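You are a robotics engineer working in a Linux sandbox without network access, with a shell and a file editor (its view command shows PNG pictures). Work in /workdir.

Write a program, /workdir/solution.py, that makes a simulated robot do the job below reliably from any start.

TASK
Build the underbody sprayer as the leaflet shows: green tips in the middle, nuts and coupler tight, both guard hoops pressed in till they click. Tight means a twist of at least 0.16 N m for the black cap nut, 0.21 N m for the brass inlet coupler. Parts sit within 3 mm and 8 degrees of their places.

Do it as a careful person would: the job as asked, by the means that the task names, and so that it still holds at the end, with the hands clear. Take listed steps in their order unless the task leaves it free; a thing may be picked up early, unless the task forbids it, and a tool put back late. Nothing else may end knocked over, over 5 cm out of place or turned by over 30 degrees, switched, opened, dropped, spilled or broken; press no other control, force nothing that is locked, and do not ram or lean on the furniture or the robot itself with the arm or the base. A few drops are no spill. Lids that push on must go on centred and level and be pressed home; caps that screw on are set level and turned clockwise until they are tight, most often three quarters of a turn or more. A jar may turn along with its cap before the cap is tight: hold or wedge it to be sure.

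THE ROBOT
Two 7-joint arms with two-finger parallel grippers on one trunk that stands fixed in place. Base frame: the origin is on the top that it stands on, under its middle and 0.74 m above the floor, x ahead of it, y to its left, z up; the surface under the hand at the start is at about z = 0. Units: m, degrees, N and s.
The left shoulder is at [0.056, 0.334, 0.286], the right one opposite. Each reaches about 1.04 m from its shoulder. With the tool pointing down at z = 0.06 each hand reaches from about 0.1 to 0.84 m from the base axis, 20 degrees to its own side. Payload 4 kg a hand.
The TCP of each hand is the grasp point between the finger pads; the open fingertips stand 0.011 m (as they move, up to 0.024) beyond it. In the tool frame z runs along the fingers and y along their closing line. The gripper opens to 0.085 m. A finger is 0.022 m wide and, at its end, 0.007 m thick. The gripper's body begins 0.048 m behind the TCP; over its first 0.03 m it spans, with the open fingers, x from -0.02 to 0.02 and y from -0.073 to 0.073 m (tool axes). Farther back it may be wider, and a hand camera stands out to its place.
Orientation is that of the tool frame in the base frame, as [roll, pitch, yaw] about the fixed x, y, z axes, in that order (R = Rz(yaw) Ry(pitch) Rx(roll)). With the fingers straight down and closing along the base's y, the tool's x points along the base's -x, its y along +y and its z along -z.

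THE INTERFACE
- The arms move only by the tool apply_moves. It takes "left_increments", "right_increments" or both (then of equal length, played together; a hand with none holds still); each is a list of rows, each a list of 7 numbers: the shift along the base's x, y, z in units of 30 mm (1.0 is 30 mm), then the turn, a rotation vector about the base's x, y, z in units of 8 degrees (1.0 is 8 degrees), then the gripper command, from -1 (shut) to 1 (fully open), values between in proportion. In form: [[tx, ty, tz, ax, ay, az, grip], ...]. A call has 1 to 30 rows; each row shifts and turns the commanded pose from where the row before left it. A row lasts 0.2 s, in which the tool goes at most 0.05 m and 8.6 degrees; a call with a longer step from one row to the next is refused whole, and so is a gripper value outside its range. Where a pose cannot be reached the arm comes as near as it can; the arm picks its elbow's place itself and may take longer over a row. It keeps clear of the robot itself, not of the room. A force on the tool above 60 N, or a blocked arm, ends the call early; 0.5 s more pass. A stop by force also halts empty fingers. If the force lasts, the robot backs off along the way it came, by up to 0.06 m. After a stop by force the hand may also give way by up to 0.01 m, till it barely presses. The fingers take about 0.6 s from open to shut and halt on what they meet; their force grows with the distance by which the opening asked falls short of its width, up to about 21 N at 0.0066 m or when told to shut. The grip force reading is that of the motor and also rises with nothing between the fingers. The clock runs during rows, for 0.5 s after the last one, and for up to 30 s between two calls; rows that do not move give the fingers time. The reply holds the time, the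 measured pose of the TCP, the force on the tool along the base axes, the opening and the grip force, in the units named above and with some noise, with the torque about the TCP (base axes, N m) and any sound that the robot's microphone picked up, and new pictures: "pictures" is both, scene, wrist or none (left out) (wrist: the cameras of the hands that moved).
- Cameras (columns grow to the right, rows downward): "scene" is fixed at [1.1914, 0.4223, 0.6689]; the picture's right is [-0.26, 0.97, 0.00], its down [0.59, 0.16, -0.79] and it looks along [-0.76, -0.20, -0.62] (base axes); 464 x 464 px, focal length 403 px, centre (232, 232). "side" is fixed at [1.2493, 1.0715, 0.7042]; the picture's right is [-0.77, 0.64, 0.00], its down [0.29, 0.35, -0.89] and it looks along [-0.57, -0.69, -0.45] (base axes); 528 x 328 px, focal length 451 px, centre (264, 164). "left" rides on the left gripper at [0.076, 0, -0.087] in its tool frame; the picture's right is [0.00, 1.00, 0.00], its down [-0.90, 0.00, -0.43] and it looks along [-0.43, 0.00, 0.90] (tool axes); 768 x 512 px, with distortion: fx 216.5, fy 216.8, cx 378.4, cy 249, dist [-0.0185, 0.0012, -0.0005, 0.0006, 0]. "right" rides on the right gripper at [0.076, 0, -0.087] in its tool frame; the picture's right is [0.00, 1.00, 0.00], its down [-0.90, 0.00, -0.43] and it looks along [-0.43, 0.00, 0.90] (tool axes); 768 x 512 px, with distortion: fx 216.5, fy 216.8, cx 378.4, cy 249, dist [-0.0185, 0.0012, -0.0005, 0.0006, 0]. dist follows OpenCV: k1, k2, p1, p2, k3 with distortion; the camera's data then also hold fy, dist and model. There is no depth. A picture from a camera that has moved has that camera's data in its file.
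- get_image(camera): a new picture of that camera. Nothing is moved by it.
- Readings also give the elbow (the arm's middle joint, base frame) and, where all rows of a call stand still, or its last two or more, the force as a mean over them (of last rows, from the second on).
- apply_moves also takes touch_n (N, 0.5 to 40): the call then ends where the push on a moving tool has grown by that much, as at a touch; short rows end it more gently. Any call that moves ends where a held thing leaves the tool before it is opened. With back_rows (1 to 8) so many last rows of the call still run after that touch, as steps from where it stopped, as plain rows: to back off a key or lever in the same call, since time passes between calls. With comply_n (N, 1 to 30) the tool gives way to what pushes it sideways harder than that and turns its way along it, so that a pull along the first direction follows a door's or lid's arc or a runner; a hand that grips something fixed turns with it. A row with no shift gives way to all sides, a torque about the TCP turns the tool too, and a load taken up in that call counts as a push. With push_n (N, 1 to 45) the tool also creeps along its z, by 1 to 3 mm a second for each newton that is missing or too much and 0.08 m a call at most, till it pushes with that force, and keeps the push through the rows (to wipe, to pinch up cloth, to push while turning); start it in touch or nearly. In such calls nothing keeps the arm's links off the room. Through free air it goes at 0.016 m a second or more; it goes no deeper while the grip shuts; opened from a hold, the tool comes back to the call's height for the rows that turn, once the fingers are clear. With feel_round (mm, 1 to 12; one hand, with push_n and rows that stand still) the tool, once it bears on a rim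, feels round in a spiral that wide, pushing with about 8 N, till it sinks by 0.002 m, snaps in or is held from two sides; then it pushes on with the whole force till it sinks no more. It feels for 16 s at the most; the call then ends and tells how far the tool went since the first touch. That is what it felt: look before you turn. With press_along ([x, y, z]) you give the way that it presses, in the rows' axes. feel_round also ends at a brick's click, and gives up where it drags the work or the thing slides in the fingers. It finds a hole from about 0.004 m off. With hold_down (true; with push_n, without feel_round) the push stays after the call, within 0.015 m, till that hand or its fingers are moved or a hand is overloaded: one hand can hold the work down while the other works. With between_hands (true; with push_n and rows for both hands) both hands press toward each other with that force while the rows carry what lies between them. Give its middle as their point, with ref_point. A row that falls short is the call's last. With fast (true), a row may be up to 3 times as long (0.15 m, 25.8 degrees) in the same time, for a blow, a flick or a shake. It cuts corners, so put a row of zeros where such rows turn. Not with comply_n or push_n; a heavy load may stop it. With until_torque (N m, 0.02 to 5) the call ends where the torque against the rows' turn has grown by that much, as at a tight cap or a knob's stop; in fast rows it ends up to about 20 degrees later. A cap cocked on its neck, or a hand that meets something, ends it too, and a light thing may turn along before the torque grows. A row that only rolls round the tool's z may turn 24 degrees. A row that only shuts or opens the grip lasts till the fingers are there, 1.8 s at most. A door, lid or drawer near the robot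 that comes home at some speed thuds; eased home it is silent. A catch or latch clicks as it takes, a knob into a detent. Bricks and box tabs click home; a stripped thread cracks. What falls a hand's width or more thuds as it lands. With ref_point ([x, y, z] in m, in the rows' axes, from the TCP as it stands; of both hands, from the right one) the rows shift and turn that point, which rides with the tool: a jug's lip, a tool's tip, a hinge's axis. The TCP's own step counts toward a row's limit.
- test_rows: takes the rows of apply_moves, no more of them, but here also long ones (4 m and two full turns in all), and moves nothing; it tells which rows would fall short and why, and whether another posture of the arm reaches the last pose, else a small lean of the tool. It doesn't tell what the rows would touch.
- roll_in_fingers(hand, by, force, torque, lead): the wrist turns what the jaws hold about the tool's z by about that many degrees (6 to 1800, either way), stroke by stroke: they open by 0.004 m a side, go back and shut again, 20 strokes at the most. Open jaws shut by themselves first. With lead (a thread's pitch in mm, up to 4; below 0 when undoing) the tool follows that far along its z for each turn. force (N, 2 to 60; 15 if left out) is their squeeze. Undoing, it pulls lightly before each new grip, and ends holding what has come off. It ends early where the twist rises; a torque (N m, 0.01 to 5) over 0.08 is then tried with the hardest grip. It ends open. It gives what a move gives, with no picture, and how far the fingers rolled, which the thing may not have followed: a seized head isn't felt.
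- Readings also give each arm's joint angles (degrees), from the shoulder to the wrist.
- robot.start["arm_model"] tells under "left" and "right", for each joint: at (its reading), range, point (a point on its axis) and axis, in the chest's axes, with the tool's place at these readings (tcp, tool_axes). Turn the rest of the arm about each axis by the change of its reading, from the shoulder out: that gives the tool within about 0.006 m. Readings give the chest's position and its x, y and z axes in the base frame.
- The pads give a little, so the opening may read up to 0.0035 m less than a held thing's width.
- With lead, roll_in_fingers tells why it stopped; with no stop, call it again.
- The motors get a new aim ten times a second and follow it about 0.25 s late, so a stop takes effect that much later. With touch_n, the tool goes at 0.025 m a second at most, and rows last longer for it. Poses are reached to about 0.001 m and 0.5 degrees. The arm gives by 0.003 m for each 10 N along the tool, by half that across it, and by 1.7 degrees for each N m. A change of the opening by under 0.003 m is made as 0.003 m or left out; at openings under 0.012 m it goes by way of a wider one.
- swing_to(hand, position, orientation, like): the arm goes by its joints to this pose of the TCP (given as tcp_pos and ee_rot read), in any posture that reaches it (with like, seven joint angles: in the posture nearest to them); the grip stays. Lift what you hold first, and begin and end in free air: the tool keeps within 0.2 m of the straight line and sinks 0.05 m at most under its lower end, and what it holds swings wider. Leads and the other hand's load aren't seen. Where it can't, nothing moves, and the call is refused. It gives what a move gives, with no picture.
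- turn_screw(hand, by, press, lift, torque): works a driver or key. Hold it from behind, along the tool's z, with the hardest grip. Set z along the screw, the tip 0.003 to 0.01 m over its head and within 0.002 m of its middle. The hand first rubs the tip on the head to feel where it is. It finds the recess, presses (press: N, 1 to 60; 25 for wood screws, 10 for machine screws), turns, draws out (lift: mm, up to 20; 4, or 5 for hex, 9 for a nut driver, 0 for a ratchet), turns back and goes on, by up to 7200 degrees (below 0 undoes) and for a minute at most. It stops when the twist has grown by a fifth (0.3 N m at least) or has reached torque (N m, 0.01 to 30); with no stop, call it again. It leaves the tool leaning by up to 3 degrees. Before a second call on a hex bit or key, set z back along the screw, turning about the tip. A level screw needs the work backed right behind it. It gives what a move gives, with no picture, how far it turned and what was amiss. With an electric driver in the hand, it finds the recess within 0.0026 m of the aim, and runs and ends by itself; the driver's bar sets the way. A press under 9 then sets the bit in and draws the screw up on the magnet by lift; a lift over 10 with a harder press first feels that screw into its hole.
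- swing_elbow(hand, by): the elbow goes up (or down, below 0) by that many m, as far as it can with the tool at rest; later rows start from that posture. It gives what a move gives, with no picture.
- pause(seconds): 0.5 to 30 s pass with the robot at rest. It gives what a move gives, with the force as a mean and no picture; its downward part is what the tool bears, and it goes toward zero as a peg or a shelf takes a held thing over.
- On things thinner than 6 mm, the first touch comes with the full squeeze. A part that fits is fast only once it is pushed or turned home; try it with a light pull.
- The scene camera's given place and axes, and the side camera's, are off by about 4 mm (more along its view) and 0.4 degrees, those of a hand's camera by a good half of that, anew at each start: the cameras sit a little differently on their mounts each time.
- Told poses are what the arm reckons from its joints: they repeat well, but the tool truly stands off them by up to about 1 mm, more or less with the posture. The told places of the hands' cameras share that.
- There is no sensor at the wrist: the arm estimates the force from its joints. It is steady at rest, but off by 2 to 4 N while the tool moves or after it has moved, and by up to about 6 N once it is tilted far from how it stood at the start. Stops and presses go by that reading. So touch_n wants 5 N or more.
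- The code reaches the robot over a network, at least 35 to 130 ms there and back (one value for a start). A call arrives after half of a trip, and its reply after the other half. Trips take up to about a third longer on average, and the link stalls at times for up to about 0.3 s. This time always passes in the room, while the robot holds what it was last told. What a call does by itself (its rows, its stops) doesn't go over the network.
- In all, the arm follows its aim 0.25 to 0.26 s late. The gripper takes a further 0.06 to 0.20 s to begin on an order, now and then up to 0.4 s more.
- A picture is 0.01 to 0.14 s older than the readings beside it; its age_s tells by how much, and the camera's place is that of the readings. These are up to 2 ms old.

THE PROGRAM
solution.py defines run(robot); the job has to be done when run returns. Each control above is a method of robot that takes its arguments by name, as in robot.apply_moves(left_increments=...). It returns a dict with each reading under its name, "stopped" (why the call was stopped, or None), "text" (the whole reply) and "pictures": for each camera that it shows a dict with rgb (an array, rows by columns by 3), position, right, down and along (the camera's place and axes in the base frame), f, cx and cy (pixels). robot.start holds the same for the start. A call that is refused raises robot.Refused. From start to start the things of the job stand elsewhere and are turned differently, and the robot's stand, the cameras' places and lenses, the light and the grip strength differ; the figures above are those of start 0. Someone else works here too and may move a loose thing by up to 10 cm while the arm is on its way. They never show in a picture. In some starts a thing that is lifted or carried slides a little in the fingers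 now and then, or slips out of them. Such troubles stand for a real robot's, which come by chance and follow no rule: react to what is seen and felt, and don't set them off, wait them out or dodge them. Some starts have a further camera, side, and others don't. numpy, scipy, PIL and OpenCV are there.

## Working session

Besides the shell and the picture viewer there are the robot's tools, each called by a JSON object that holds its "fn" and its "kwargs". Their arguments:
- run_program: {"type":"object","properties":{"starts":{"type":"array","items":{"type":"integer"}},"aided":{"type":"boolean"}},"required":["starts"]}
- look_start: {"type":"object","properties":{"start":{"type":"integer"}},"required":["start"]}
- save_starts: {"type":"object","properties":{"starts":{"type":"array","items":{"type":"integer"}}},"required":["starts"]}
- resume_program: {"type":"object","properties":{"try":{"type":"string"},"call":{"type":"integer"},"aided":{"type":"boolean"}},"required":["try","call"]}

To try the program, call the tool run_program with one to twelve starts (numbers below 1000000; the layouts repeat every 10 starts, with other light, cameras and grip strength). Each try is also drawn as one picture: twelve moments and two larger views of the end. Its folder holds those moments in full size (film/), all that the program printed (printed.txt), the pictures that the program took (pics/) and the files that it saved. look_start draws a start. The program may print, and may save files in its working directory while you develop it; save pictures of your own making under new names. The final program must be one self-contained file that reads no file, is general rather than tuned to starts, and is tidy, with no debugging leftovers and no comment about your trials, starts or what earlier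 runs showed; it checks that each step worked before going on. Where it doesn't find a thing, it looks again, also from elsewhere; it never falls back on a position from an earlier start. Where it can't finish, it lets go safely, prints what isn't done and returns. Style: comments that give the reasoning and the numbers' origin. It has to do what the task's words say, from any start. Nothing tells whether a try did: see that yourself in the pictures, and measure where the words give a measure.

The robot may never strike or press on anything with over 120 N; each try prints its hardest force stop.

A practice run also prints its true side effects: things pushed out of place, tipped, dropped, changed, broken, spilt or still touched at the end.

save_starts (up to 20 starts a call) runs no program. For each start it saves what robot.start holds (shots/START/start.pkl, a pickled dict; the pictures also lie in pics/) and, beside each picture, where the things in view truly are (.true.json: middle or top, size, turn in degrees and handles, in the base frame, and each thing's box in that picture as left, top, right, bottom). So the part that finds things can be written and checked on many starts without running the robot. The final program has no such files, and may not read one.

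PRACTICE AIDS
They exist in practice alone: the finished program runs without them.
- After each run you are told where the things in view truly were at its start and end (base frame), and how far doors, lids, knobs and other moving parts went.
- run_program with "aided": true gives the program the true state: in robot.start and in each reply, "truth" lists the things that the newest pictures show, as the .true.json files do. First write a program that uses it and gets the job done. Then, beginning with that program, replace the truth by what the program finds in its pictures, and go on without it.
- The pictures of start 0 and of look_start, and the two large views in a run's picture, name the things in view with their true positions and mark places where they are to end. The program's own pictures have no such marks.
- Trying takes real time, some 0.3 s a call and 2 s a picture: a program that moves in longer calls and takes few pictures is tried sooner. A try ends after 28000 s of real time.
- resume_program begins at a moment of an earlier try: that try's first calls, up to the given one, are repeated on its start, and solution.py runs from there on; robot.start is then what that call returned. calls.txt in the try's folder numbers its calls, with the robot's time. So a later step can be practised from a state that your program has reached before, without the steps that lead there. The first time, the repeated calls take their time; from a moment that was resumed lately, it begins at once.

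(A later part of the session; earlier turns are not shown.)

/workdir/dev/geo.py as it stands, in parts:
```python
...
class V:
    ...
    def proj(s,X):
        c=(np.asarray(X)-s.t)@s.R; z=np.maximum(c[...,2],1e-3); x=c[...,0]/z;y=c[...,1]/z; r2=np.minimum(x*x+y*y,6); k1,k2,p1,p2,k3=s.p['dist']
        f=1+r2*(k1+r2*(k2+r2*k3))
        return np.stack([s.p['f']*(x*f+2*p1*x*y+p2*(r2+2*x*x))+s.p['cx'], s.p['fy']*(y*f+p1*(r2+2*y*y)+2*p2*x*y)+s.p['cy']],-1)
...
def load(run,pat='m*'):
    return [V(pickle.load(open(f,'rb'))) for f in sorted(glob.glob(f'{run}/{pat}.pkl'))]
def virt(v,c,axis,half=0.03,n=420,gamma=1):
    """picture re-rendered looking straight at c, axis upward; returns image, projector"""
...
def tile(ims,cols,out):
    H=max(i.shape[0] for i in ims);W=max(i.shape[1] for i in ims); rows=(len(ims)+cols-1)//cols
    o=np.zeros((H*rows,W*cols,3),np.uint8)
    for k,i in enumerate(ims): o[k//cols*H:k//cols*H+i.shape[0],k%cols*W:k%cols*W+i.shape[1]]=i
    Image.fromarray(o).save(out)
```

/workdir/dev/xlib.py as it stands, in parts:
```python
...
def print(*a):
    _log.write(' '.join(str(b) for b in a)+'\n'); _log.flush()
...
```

```bash
cd /workdir; cat dev/fitbar.py; cat dev/e5.py; cat dev/mont.py; cat truth_list.py; ls runs/006_start20 runs/007_start0 runs/005_start0
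```

```text
import sys; sys.path.insert(0,'dev')
from geo import *
from scipy.sparse import lil_matrix
run='runs/004_start0'
Vs=load(run)
mask=np.full((512,768),255,np.uint8); 
cv2.fillPoly(mask,[np.array([[0,512],[0,470],[150,345],[215,335],[270,275],[310,275],[310,370],[285,400],[480,400],[445,370],[445,275],[480,275],[540,335],[600,345],[768,480],[768,512]])],0)
mask[:6]=0;mask[:,:6]=0;mask[:,-6:]=0
for v in Vs:
    g=v.rgb.astype(np.float32); v.L=cv2.GaussianBlur(g.mean(2),(0,0),.5)
G0=dict(x=390,y=210,yaw=179,p1=43.3,p2=130,py=-11,iy=45,pz=78,rb=7.5,sx=178,sy=46,sz=45,rs=5.5,rso=10.5,fz=33,fl=66,fw=13,szo=46,fx=178)
names=list(G0)
def curves(g):
    R=Rot.from_euler('z',g['yaw'],degrees=True).as_matrix(); o=np.array([g['x'],g['y'],0])
    out=[]
    for x,y in [(g['p1'],g['py']),(-g['p1'],g['py']),(g['p2'],g['py']),(-g['p2'],g['py']),(0,g['iy'])]:
        c=np.array([x,y,g['pz']]); P=circ(c,g['rb'],n=24); out.append((P,(P-c)/g['rb'],0))
    for a in (1,-1):
        for b in (1,-1):
            c=np.array([a*g['sx'],b*g['sy'],g['sz']]); P=circ(c,g['rs'],n=24); out.append((P,(P-c)/g['rs'],1))
            c=np.array([a*g['sx'],b*g['sy'],g['szo']]); P=circ(c,g['rso'],n=24); out.append((P,(P-c)/g['rso'],2))
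        for b in (1,-1):
            t=np.linspace(-.9,.9,8); P=np.c_[a*g['fx']+t*g['fw'],t*0+b*g['fl'],t*0+g['fz']]; out.append((P,np.tile([0,b,0],(8,1)),3))
            t=np.linspace(-.95,.95,20); P=np.c_[t*0+a*g['fx']+b*g['fw'],t*g['fl'],t*0+g['fz']]; out.append((P,np.tile([b,0,0],(20,1)),3))
    P=np.vstack([c[0] for c in out]);N=np.vstack([c[1] for c in out]);k=np.concatenate([[c[2]]*len(c[0]) for c in out])
    return (P@R.T+o)/1000,N@R.T,k
def measure(v,P,N,k,rng):
    uv=v.proj(P); tn=v.proj(P+np.cross([0,0,1],N)*1e-4)-uv; n=np.c_[tn[:,1],-tn[:,0]]; n/=np.linalg.norm(n,axis=1)[:,None]+1e-12
    n*=np.sign(((v.proj(P+N*1e-4)-uv)*n).sum(1))[:,None]
    d=P-v.t; d/=np.linalg.norm(d,axis=1)[:,None]
    ok=(uv[:,0]>6)&(uv[:,0]<761)&(uv[:,1]>6)&(uv[:,1]<505)&(d[:,2]<-.5)&(np.linalg.norm(P-v.t,axis=1)<.3)
    ok[ok]&=mask[uv[ok,1].astype(int),uv[ok,0].astype(int)]>0
    ok&=(k<2)|((d*N).sum(1)>0.1)
    s=np.arange(-rng-1,rng+1.01,.25); Q=uv[:,None]+s[None,:,None]*n[:,None]
    L=map_coordinates(v.L,[Q[...,1],Q[...,0]],order=1,mode='nearest')
    g=L[:,4:]-L[:,:-4]; s2=s[2:-2]; i=np.clip(g.argmax(1),2,g.shape[1]-3); a=np.arange(len(g))
    w=np.maximum(np.stack([g[a,i+j] for j in range(-2,3)],1),0)**2+1e-9; off=(w*np.stack([s2[i+j] for j in range(-2,3)],1)).sum(1)/w.sum(1)
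    ok&=(g[a,i]>np.where(k<2,8,20))
    return np.flatnonzero(ok),(uv+off[:,None]*n)[ok],n[ok]
use=[i for i in range(len(Vs)) if i<24 or i>29]
x=np.r_[[G0[n] for n in names],[2.293,-0.456,-2.038,-1.919,-3.077,-0.018],np.zeros(6*len(use))]; ng=len(names)
def setv(x):
    for j,i in enumerate(use): Vs[i].set(x[ng:ng+6],x[ng+6+6*j:ng+12+6*j])
for rng in (4,3,2,1.5,1.5):
    setv(x); P,N,k=curves(dict(zip(names,x))); M=[measure(Vs[i],P,N,k,rng) for i in use]
    def res(x):
        setv(x); P,N,k=curves(dict(zip(names,x)))
        return np.concatenate([((Vs[i].proj(P[m[0]])-m[1])*m[2]).sum(1)/.5 for i,m in zip(use,M)]+[(x[ng+6:].reshape(-1,6)/[.4,.4,.4,1,1,1]).ravel()])
    n=sum(len(m[0]) for m in M); S=lil_matrix((n+6*len(use),len(x))); q=0
    for j,m in enumerate(M): S[q:q+len(m[0]),:ng+6]=1; S[q:q+len(m[0]),ng+6+6*j:ng+12+6*j]=1; q+=len(m[0])
    for j in range(6*len(use)): S[n+j,ng+6+j]=1
    r=least_squares(res,x,jac_sparsity=S,loss='soft_l1',max_nfev=15,x_scale='jac'); x=r.x
    print(n,np.median(abs(r.fun[:n]))*.5,{a:round(float(b),2) for a,b in zip(names,x)},x[ng:ng+6])
for j,i in enumerate(use): print(i,Vs[i].T,len(M[j][0]),x[ng+6+6*j:ng+12+6*j])
setv(x)
for i in range(len(Vs)):
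    if i not in use: Vs[i].set(x[ng:ng+6])
pickle.dump(([(v.R,v.t) for v in Vs],dict(zip(names,x)),x[ng:ng+6]),open(run+'/fit.pk','wb'))
def run(robot):
    x=X(robot)
    for tq in (.2,.2,.3,.5):
        x.last=robot.roll_in_fingers(hand='left',by=720,lead=3,torque=tq,force=20); x.show('roll %g'%tq); x.snap('r%d'%(x.n)); x.n+=1
    x.grip['left']=G(.042)
    # slow twist, reading the moment
    x.rows([[0]*6+[-1]],tag='shut')
    for i in range(8): x.rows([[0,0,0,0,0,-2/8,-1],[0]*6+[-1],[0]*6+[-1]],tag='twist')
    x.go(g=G(.045),hold=2); x.go(x.pos()+[0,0,.1]); x.snap('r9')
    # hoop
    R=tool(-85,-12); c=np.array([.137,.177,.097]); p=c-R[:,2]*.016
    x.go([.3,.2,.22],R,g=G(.035)); x.go(p+[0,0,.05],hold=2); x.snap('h0'); x.go(p,step=.015); x.go(p); x.rows([[0]*6+[-1]],tag='shut'); x.snap('h1')
    x.go(p+[0,0,.03],step=.01); x.go(p+[0,0,.11]); x.snap('h2')
    R=tool(-90.78,-12); c=port(-178,0,44+93); p=c-R[:,2]*.016
    x.go(p+[0,0,.07],R); x.go(p+[0,0,.01]); x.go(p+[0,0,.003],hold=2); x.snap('h3')
    for i in range(9): x.rows([[0,0,-.1,0,0,0,-1],[0]*6+[-1],[0]*6+[-1]],tag='press',touch_n=30)
    x.snap('h4')
    x.go(g=G(.035),hold=2); x.go(p+[0,0,.06]); x.snap('h5')
import sys
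from PIL import Image
def mont(files,out,cols=2,scale=1.0,crop=None):
    ims=[Image.open(f).convert('RGB') for f in files]
    if crop: ims=[i.crop(crop) for i in ims]
    ims=[i.resize((int(i.size[0]*scale),int(i.size[1]*scale)),Image.LANCZOS) for i in ims]
    W=max(i.size[0] for i in ims);H=max(i.size[1] for i in ims)
    rows=(len(ims)+cols-1)//cols
    o=Image.new('RGB',(W*cols,H*rows))
    for k,i in enumerate(ims): o.paste(i,((k%cols)*W,(k//cols)*H))
    o.save(out)
if __name__=='__main__':
    out,cols,scale,crop=sys.argv[1:5]
    mont(sys.argv[5:],out,int(cols),float(scale),None if crop=='-' else tuple(map(int,crop.split(','))))
import json,glob,sys,pickle
def things(s):
    out={}
    for f in glob.glob(f'shots/{s}/pics/*.true.json'):
        for t in json.load(open(f))['things']:
            out[(t['name'],tuple(t['centre']))]=t
    return sorted(out.values(),key=lambda t:t['name'])
if __name__=='__main__':
  for s in sys.argv[1:]:
    d=pickle.load(open(f'shots/{s}/start.pkl','rb'))
    print('== start',s,'L',d['left_tcp_pos'],d['left_ee_rot'],'R',d['right_tcp_pos'],d['right_ee_rot'],list(d['pictures']), d['arm_model']['left']['point'][0], d['chest position'])
    for t in things(s): print('  ',t['name'],t['centre'],t['yaw'],t['tilt'],t['foot_top_z'], {k:v for k,v in t.items() if k not in ('name','centre','yaw','tilt','foot_top_z','size','box')} or '')
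runs/005_start0:
calls.txt
film
film.png
n_0.pkl
n_0.png
n_1.pkl
n_1.png
n_2.pkl
n_2.png
n_3.pkl
n_3.png
n_4.pkl
n_4.png
n_5.pkl
n_5.png
n_60.pkl
n_60.png
n_61.pkl
n_61.png
n_62.pkl
n_62.png
n_63.pkl
n_63.png
n_64.pkl
n_64.png
pics
printed.txt
s_0.pkl
s_0.png
s_1.pkl
s_1.png
s_2.pkl
s_2.png
s_3.pkl
s_3.png
s_4.pkl
s_4.png
s_5.pkl
s_5.png
s_6.pkl
s_6.png
s_7.pkl
s_7.png
solution.py
t_0.pkl
t_0.png
t_1.pkl
t_1.png
t_2.pkl
t_2.png
t_3.pkl
t_3.png
t_4.pkl
t_4.png
t_5.pkl
t_5.png
t_6.pkl
t_6.png
t_7.pkl
t_7.png

runs/006_start20:
calls.txt
film
film.png
m00.pkl
m00.png
m01.pkl
m01.png
m02.pkl
m02.png
m03.pkl
m03.png
m04.pkl
m04.png
m05.pkl
m05.png
m06.pkl
m06.png
m07.pkl
m07.png
m08.pkl
m08.png
m09.pkl
m09.png
pics
printed.txt
solution.py

runs/007_start0:
calls.txt
film
film.png
h0.pkl
h0.png
h1.pkl
h1.png
h2.pkl
h2.png
h3.pkl
h3.png
h4.pkl
h4.png
h5.pkl
h5.png
log.txt
pics
printed.txt
r0.pkl
r0.png
r1.pkl
r1.png
r2.pkl
r2.png
r3.pkl
r3.png
r9.pkl
r9.png
solution.py
```

```bash
cd /workdir; python3 dev/mont.py v/a.png 2 1 - runs/006_start21/m0[0-5].png; python3 dev/mont.py v/b.png 2 1 - runs/006_start21/m0[6-9].png runs/006_start21/m1*.png; ls runs/006_start21; python3 truth_list.py 1; ls start0/pics shots/1/pics
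```

```text
calls.txt
film
film.png
m00.pkl
m00.png
m01.pkl
m01.png
m02.pkl
m02.png
m03.pkl
m03.png
m04.pkl
m04.png
m05.pkl
m05.png
m06.pkl
m06.png
m07.pkl
m07.png
m08.pkl
m08.png
m09.pkl
m09.png
m10.pkl
m10.png
pics
printed.txt
solution.py
== start 1 L [0.3866, 0.25, 0.3376] [-180.0, 0.1, -180.0] R [0.3759, -0.0151, 0.36] [-180.0, 0.0, -180.0] ['scene', 'right', 'left', 'side'] [0.06, 0.33, -0.1283] [-0.0001, -0.0, 0.2857]
   black cap nut [0.635, 0.343, 0.013] 124.0 0 [0.0, 0.025] 
   black cap nut [0.652, 0.285, 0.017] 163.0 0 [0.004, 0.029] 
   black cap nut [0.666, 0.17, 0.017] -90.0 0 [0.004, 0.029] 
   black cap nut [0.666, 0.118, 0.017] -90.0 0 [0.004, 0.029] 
   blue strainer [0.778, 0.274, 0.02] -90.0 0 [0.004, 0.035] 
   blue strainer [0.64, 0.23, 0.02] 53.0 0 [0.004, 0.035] 
   blue strainer [0.781, 0.328, 0.016] -93.0 0 [0.0, 0.031] 
   blue strainer [0.756, 0.181, 0.02] 62.0 0 [0.004, 0.035] 
   brass inlet coupler [0.571, 0.063, 0.016] 113.0 90 [0.0, 0.032] 
   green spray tip [0.734, 0.243, 0.012] -154.0 105 [0.001, 0.024] 
   green spray tip [0.743, 0.102, 0.015] 158.0 0 [0.004, 0.026] 
   orange guard hoop [0.138, 0.147, 0.053] 171.0 0 [0.004, 0.102] 
   red strainer [0.769, -0.004, 0.016] -65.0 0 [0.0, 0.031] 
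   spray bar [0.405, 0.18, 0.039] -179.0 0 [0.0, 0.078] 
   yellow spray tip [0.743, 0.34, 0.011] 161.0 0 [0.0, 0.022] 
   yellow spray tip [0.722, 0.17, 0.016] -90.0 0 [0.005, 0.027] 
shots/1/pics:
000_left.json
000_left.png
000_left.true.json
000_right.json
000_right.png
000_right.true.json
000_scene.json
000_scene.png
000_scene.true.json
000_side.json
000_side.png
000_side.true.json

start0/pics:
000_left.json
000_left.png
000_right.json
000_right.png
000_scene.json
000_scene.png
000_side.json
000_side.png
```

View /workdir/v/a.png

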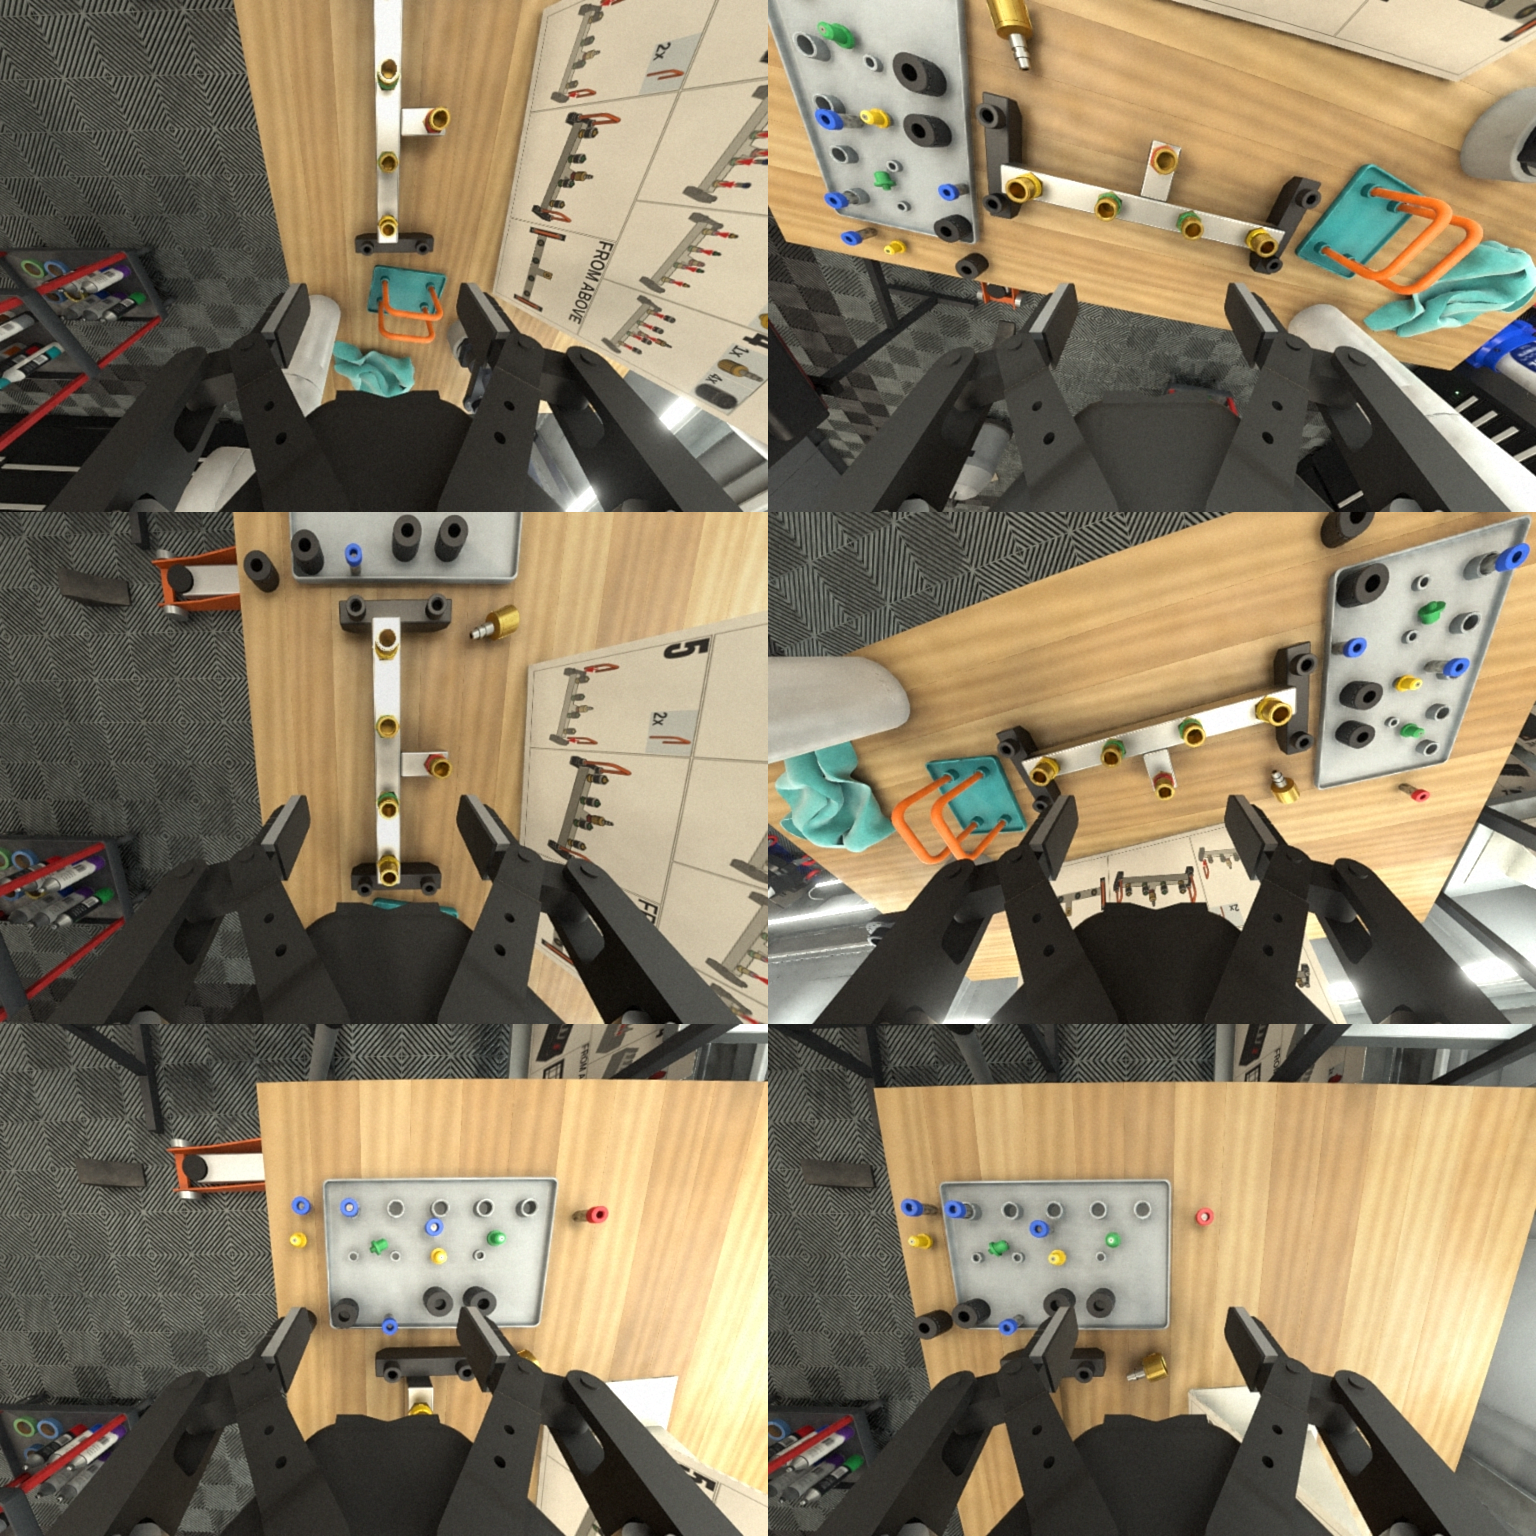

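View /workdir/v/b.png

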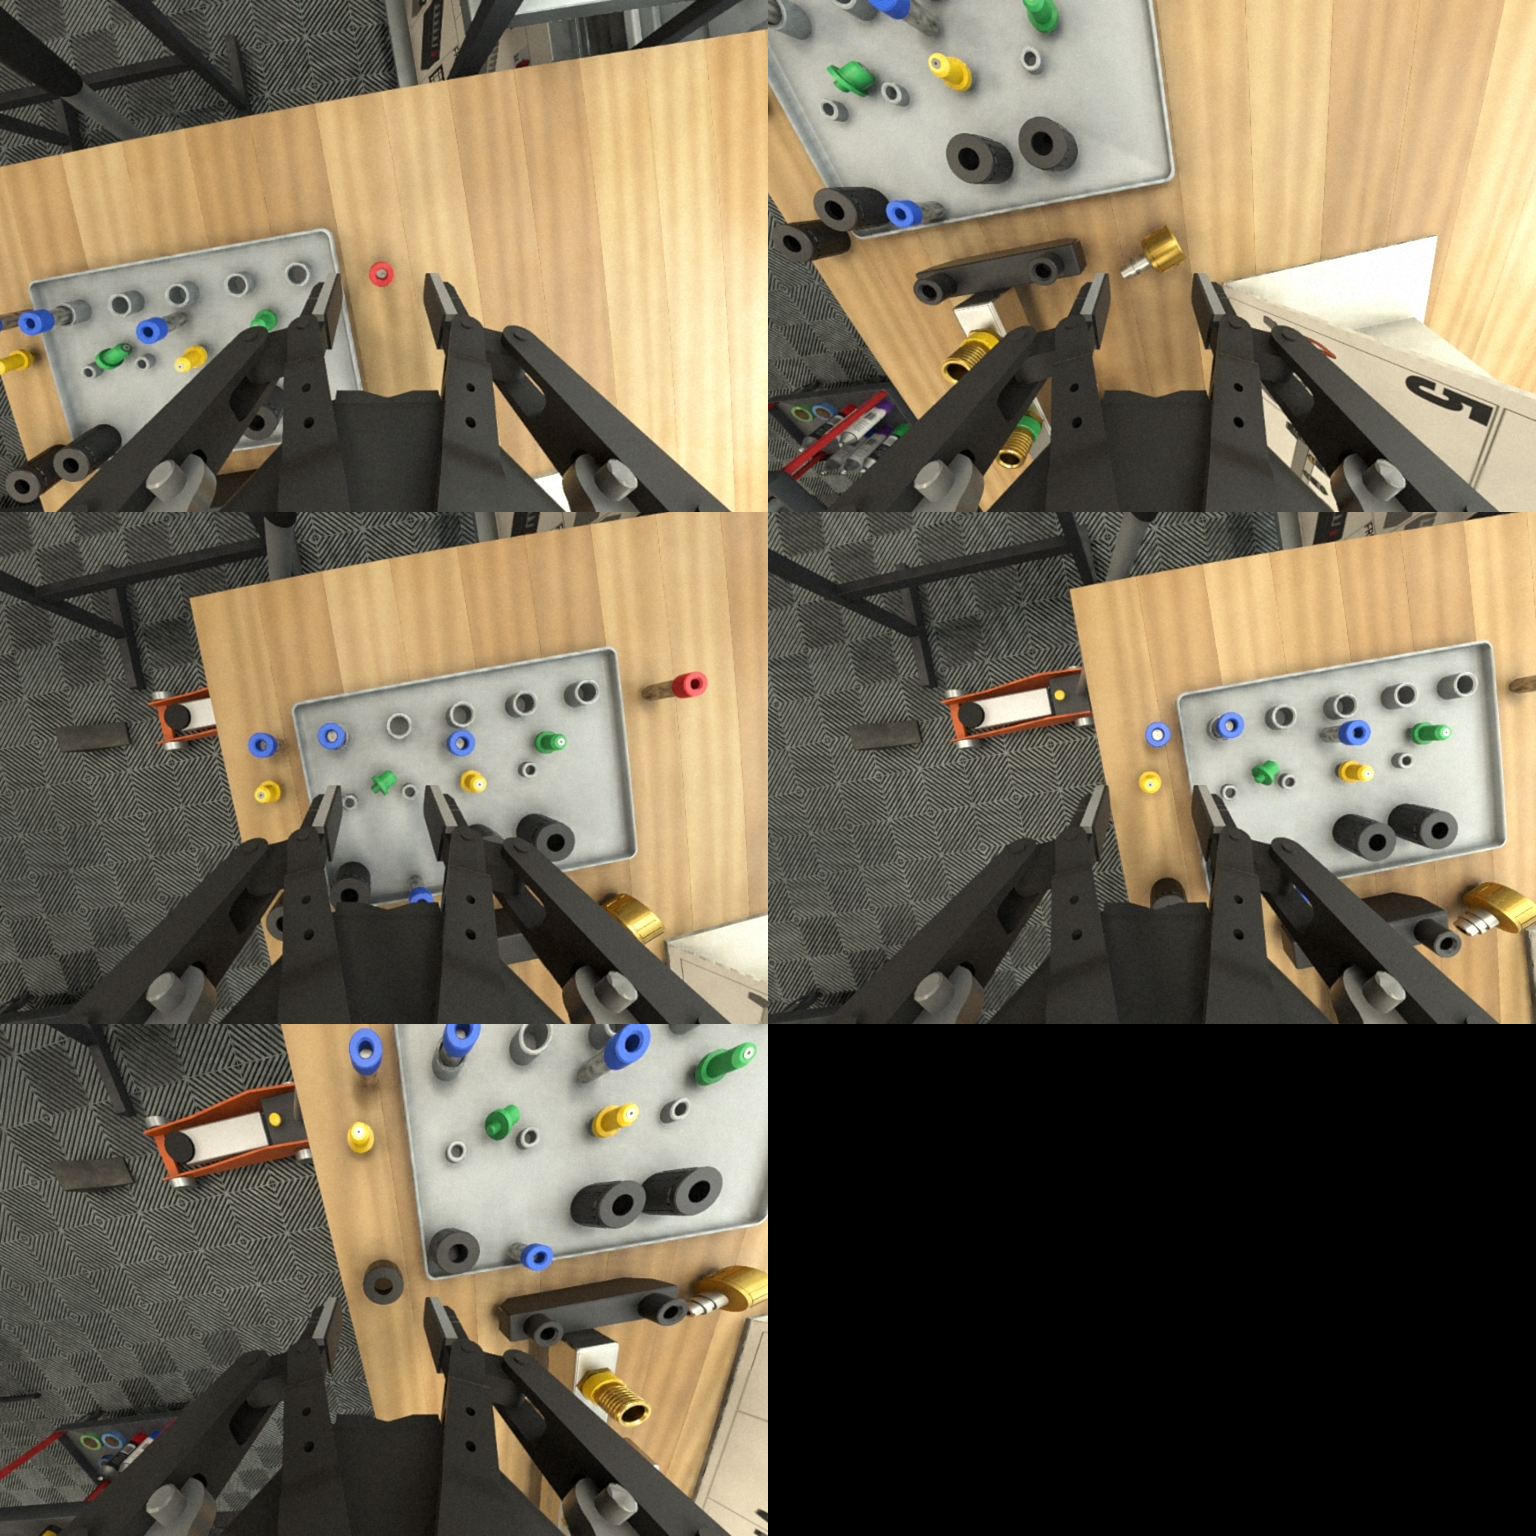

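```bash
cd /workdir; python3 dev/mont.py v/a.png 3 0.85 100,0,700,420 runs/006_start2?/m04.png; python3 dev/mont.py v/b.png 3 0.7 - runs/006_start2?/m01.png;  python3 dev/mont.py v/c.png 3 0.7 - runs/006_start2?/m03.png
```

```text
(no output)
```

View /workdir/v/a.png

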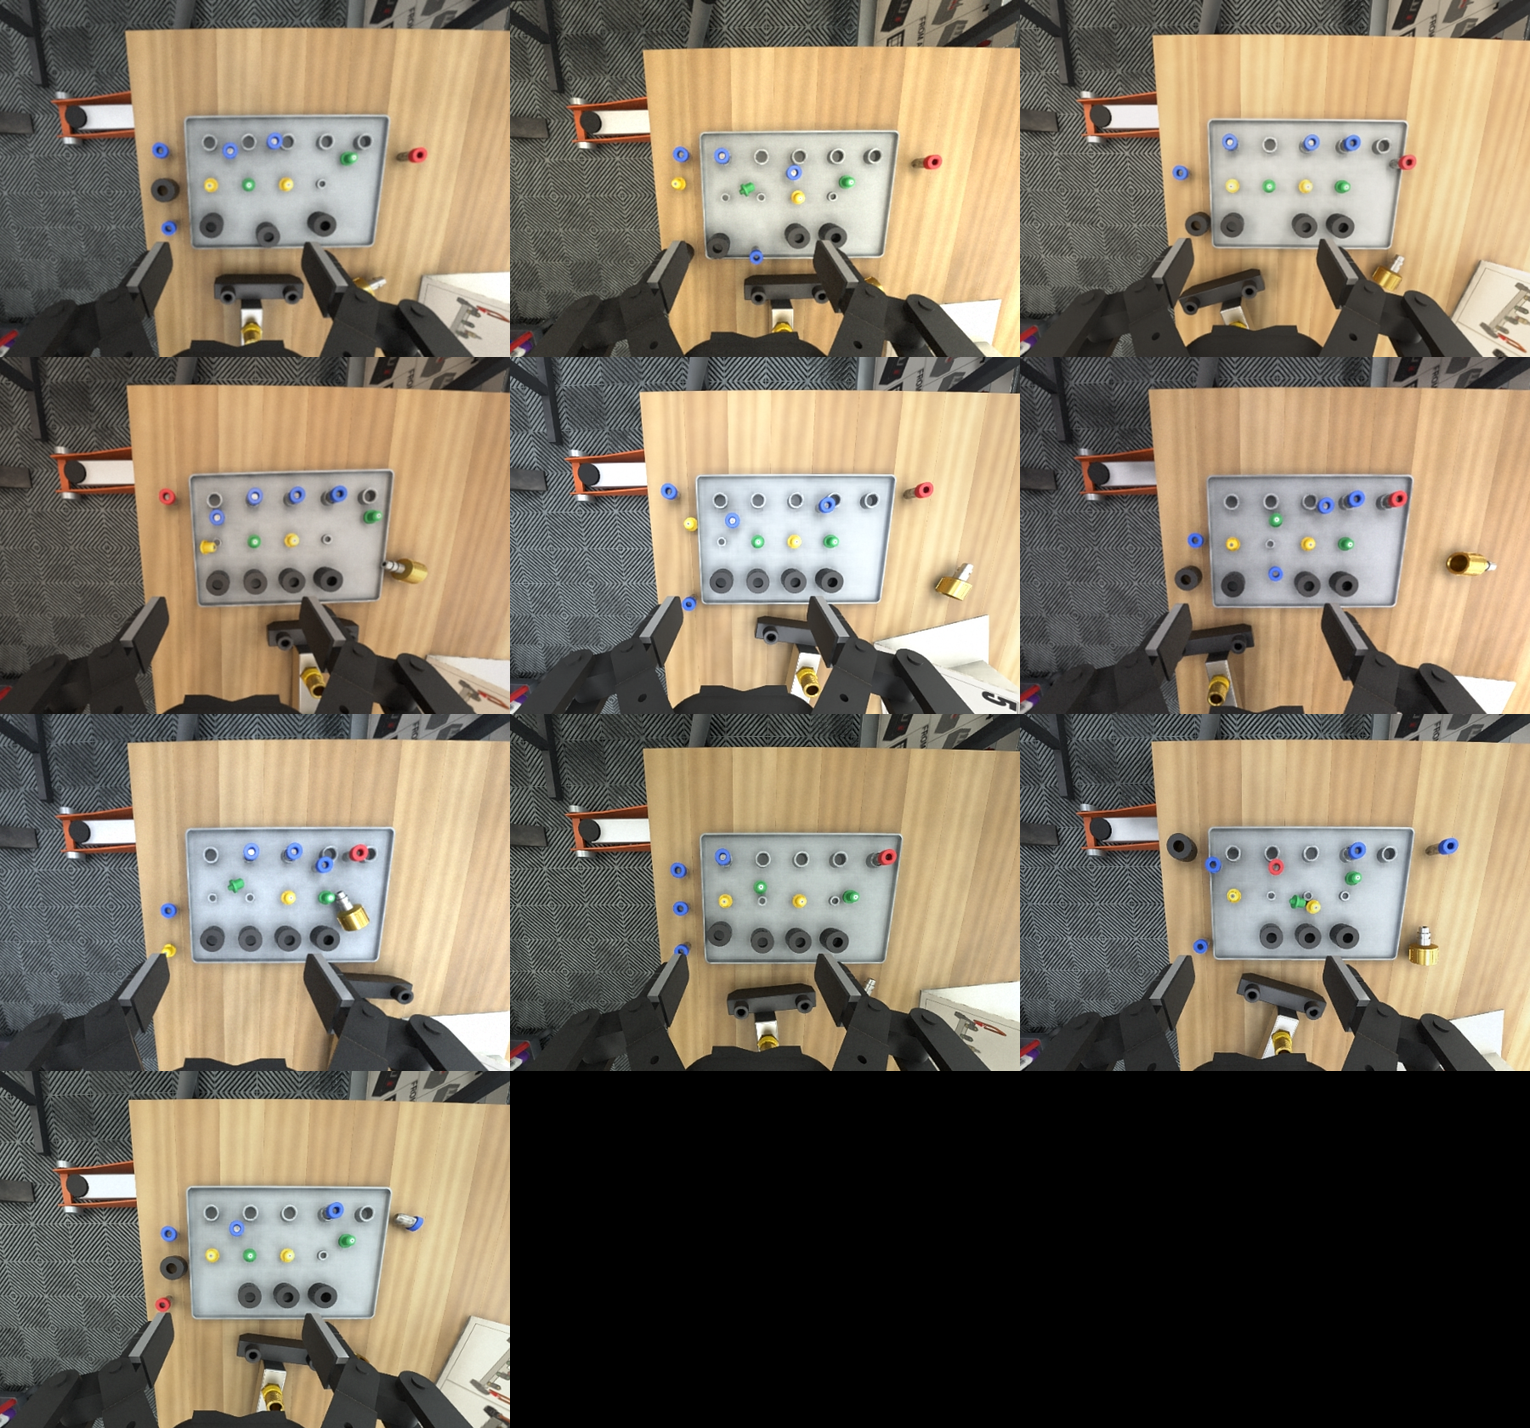

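View /workdir/v/b.png

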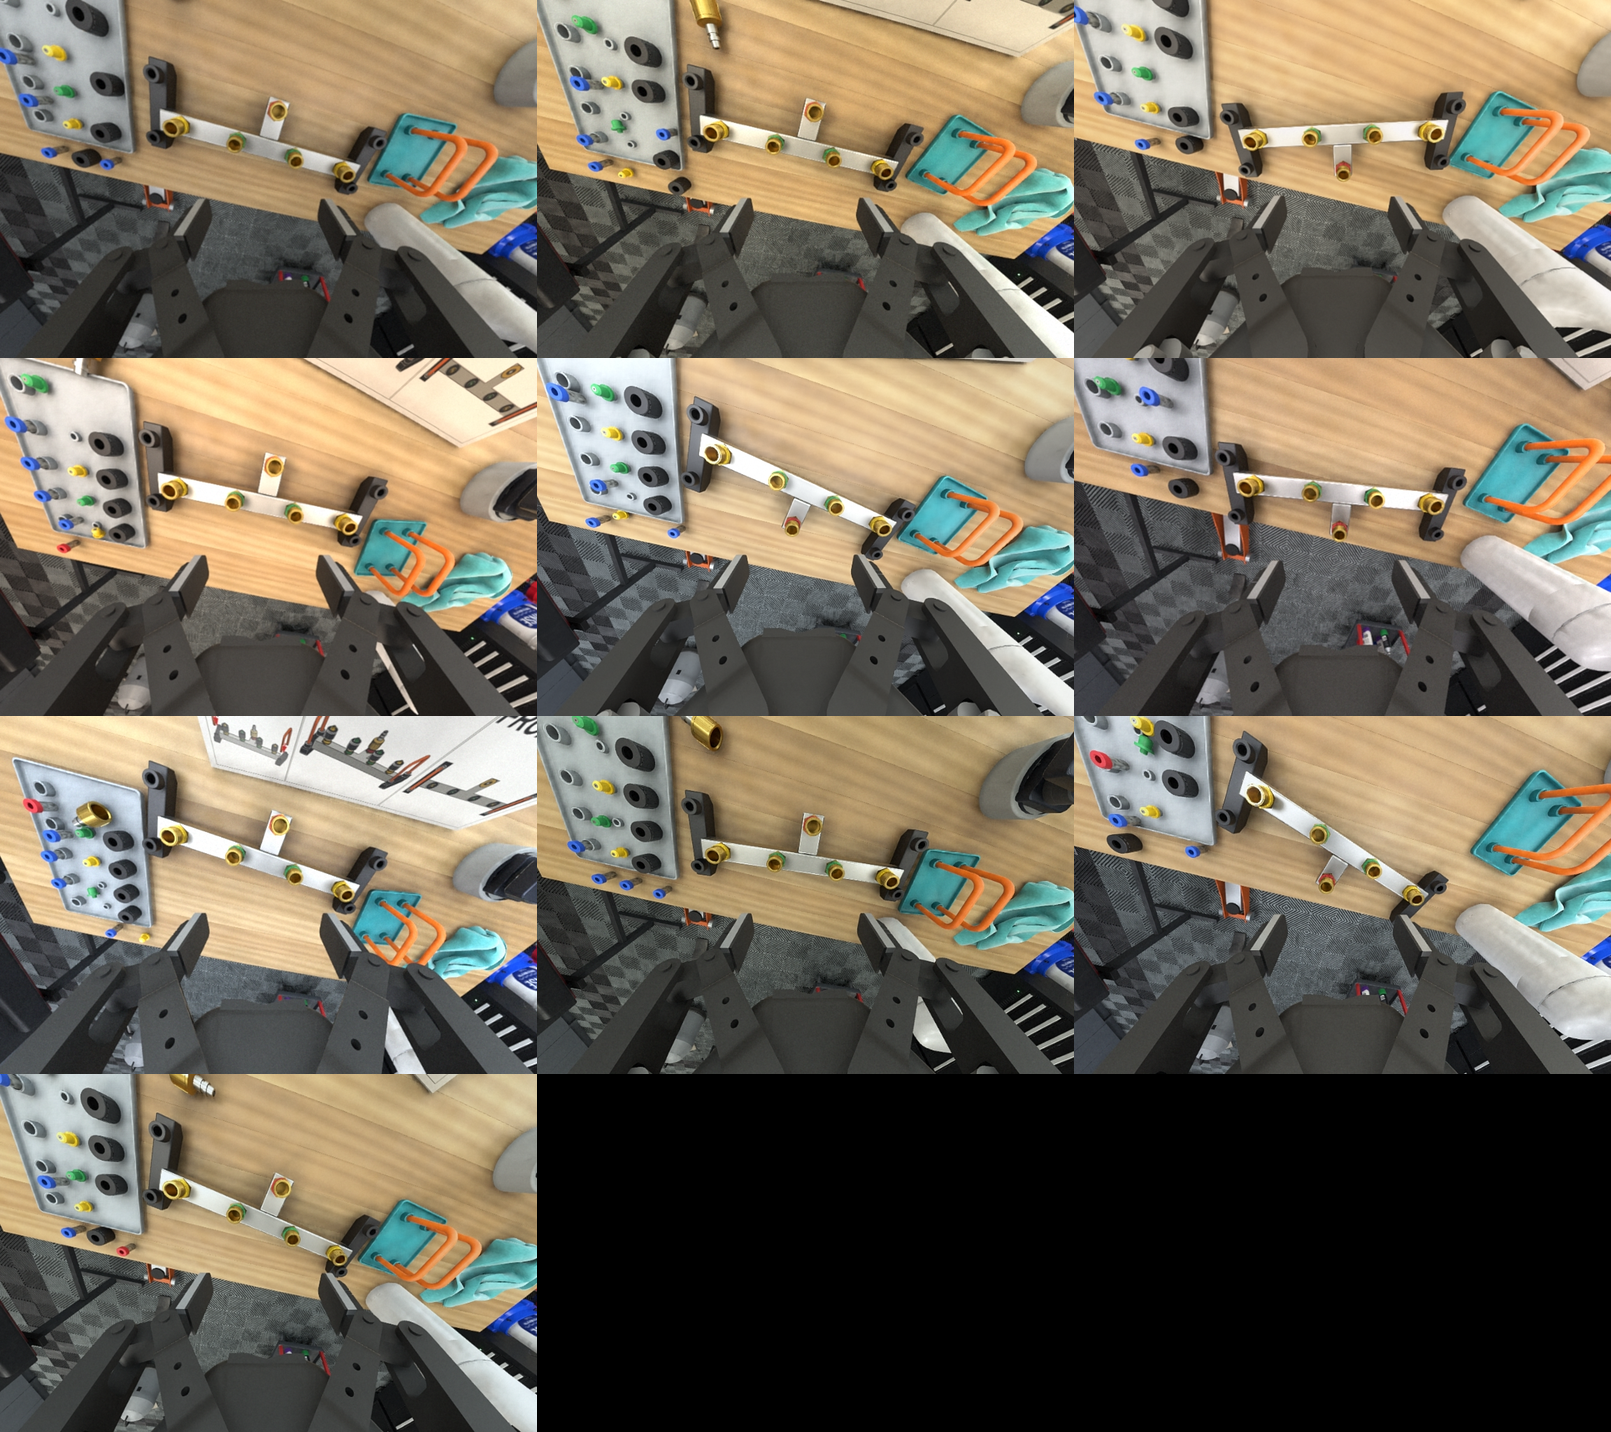

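```bash
cd /workdir; python3 dev/mont.py v/a.png 5 2 300,190,460,370 runs/005_start0/s_[1-7].png runs/005_start0/t_[1-7].png runs/005_start0/n_[1-5].png runs/007_start0/r9.png; cat > dev/mv.py <<'E'
import pickle,glob,numpy as np
for s in range(20,30):
    seen={}
    for f in sorted(glob.glob(f'runs/006_start{s}/m*.pkl')):
        for t in pickle.load(open(f,'rb'))['truth'] or []:
            seen.setdefault(t['name'],{}).setdefault(tuple(t['centre']),[]).append(f[-6:-4])
    print(s,{k:len(v) for k,v in seen.items()})
    for k,v in seen.items():
        n={'black cap nut':4,'blue strainer':4}.get(k,2 if 'tip' in k or 'hoop' in k else 1)
        if len(v)>n: print('   ',k,v)
E
python3 dev/mv.py
```

```text
20 {'spray bar': 1, 'blue strainer': 4, 'yellow spray tip': 2, 'green spray tip': 2, 'red strainer': 1, 'black cap nut': 4, 'brass inlet coupler': 1, 'orange guard hoop': 1}
21 {'spray bar': 1, 'blue strainer': 4, 'yellow spray tip': 2, 'green spray tip': 2, 'red strainer': 1, 'black cap nut': 4, 'brass inlet coupler': 1, 'orange guard hoop': 1}
22 {'spray bar': 1, 'blue strainer': 4, 'yellow spray tip': 2, 'green spray tip': 2, 'red strainer': 1, 'black cap nut': 4, 'brass inlet coupler': 1, 'orange guard hoop': 1}
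23 {'spray bar': 1, 'blue strainer': 4, 'yellow spray tip': 2, 'green spray tip': 2, 'red strainer': 1, 'black cap nut': 4, 'brass inlet coupler': 1, 'orange guard hoop': 1}
24 {'spray bar': 1, 'blue strainer': 4, 'yellow spray tip': 2, 'green spray tip': 2, 'red strainer': 1, 'black cap nut': 4, 'brass inlet coupler': 1, 'orange guard hoop': 1}
25 {'spray bar': 1, 'blue strainer': 4, 'yellow spray tip': 2, 'green spray tip': 2, 'red strainer': 1, 'black cap nut': 4, 'brass inlet coupler': 1, 'orange guard hoop': 1}
26 {'spray bar': 1, 'blue strainer': 4, 'yellow spray tip': 2, 'green spray tip': 2, 'red strainer': 1, 'black cap nut': 4, 'brass inlet coupler': 1, 'orange guard hoop': 1}
27 {'spray bar': 1, 'blue strainer': 4, 'yellow spray tip': 2, 'green spray tip': 2, 'red strainer': 1, 'black cap nut': 4, 'brass inlet coupler': 1, 'orange guard hoop': 1}
28 {'spray bar': 1, 'blue strainer': 4, 'yellow spray tip': 2, 'green spray tip': 2, 'red strainer': 1, 'black cap nut': 4, 'brass inlet coupler': 1, 'orange guard hoop': 1}
29 {'spray bar': 1, 'blue strainer': 4, 'yellow spray tip': 2, 'green spray tip': 2, 'red strainer': 1, 'black cap nut': 4, 'brass inlet coupler': 1, 'orange guard hoop': 1}
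```

View /workdir/v/a.png

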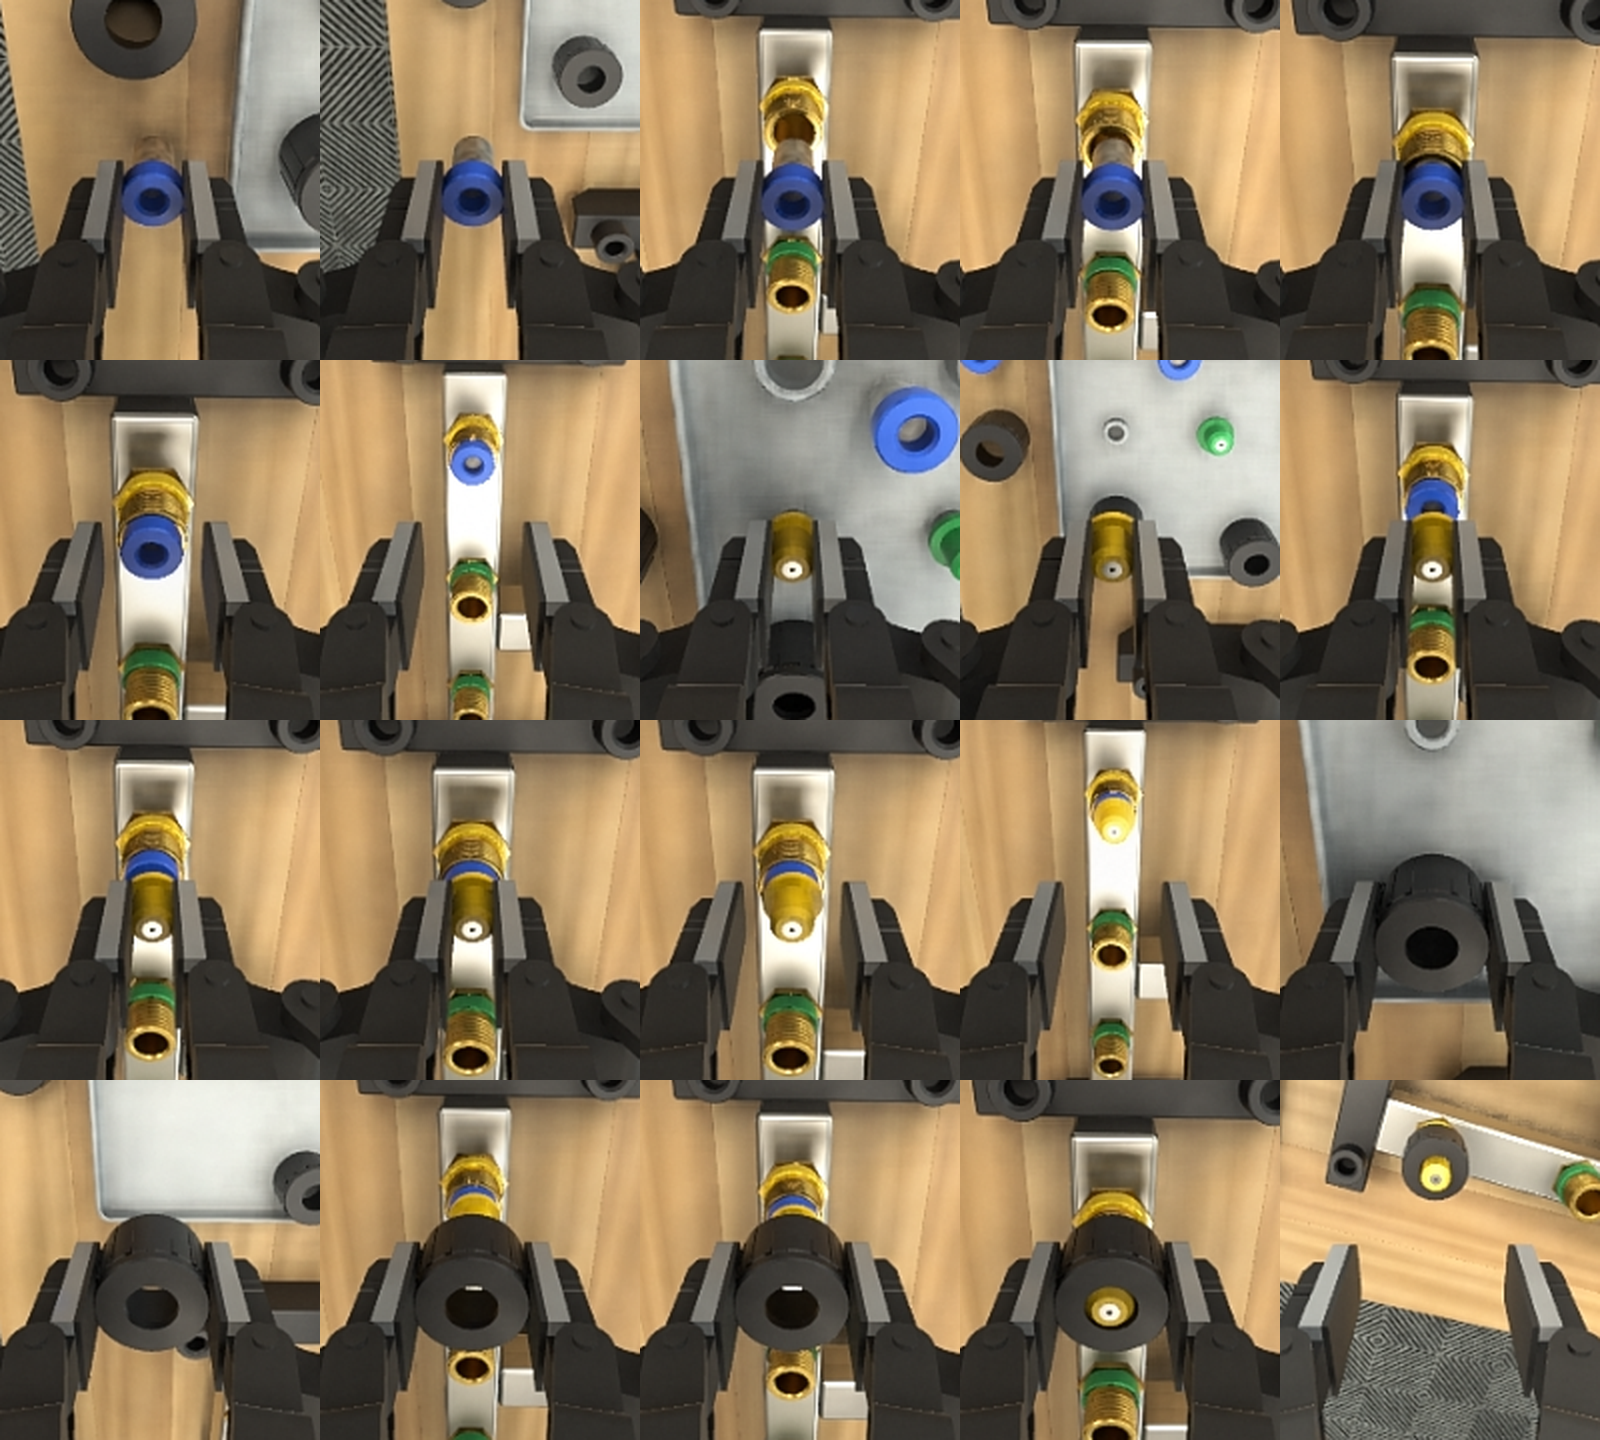

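```bash
cd /workdir; cat > dev/lie.py <<'E'
import sys; sys.path.insert(0,'dev')
from geo import *
ims=[]
for s in (21,23,26,28,29):
    Vs=load(f'runs/006_start{s}')
    T={}
    for v in Vs:
        for t in v.p['truth'] or []: T[(t['name'],tuple(t['centre']))]=t
    for (n,c),t in T.items():
        if t['tilt']>20 and ('tip' in n or 'strainer' in n):
            print(s,n,c,t['yaw'],t['tilt'],t['foot_top_z'],t['size'])
            L=[]
            for v in Vs:
                uv=v.proj(c)
                if 10<uv[0]<758 and 10<uv[1]<270: L.append((np.linalg.norm(v.t-c),v))
            L.sort(key=lambda a:a[0])
            for d,v in L[:4]:
                ims.append(virt(v,c,[0,0,1],.025,300)[0])
tile(ims,4,'v/a.png')
E
python3 dev/lie.py;  python3 dev/mont.py v/b.png 2 1 - runs/007_start0/h[0-5].png
```

```text
21 green spray tip (0.734, 0.243, 0.012) -154.0 105 [0.001, 0.024] [0.019, 0.019, 0.022]
23 yellow spray tip (0.714, 0.279, 0.015) -168.0 66 [-0.001, 0.03] [0.019, 0.019, 0.022]
26 green spray tip (0.739, 0.242, 0.012) 155.0 105 [-0.001, 0.026] [0.019, 0.019, 0.022]
28 green spray tip (0.713, 0.186, 0.012) 120.0 105 [-0.001, 0.026] [0.019, 0.019, 0.022]
29 blue strainer (0.77, 0.005, 0.009) 166.0 83 [-0.007, 0.024] [0.019, 0.019, 0.031]
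```

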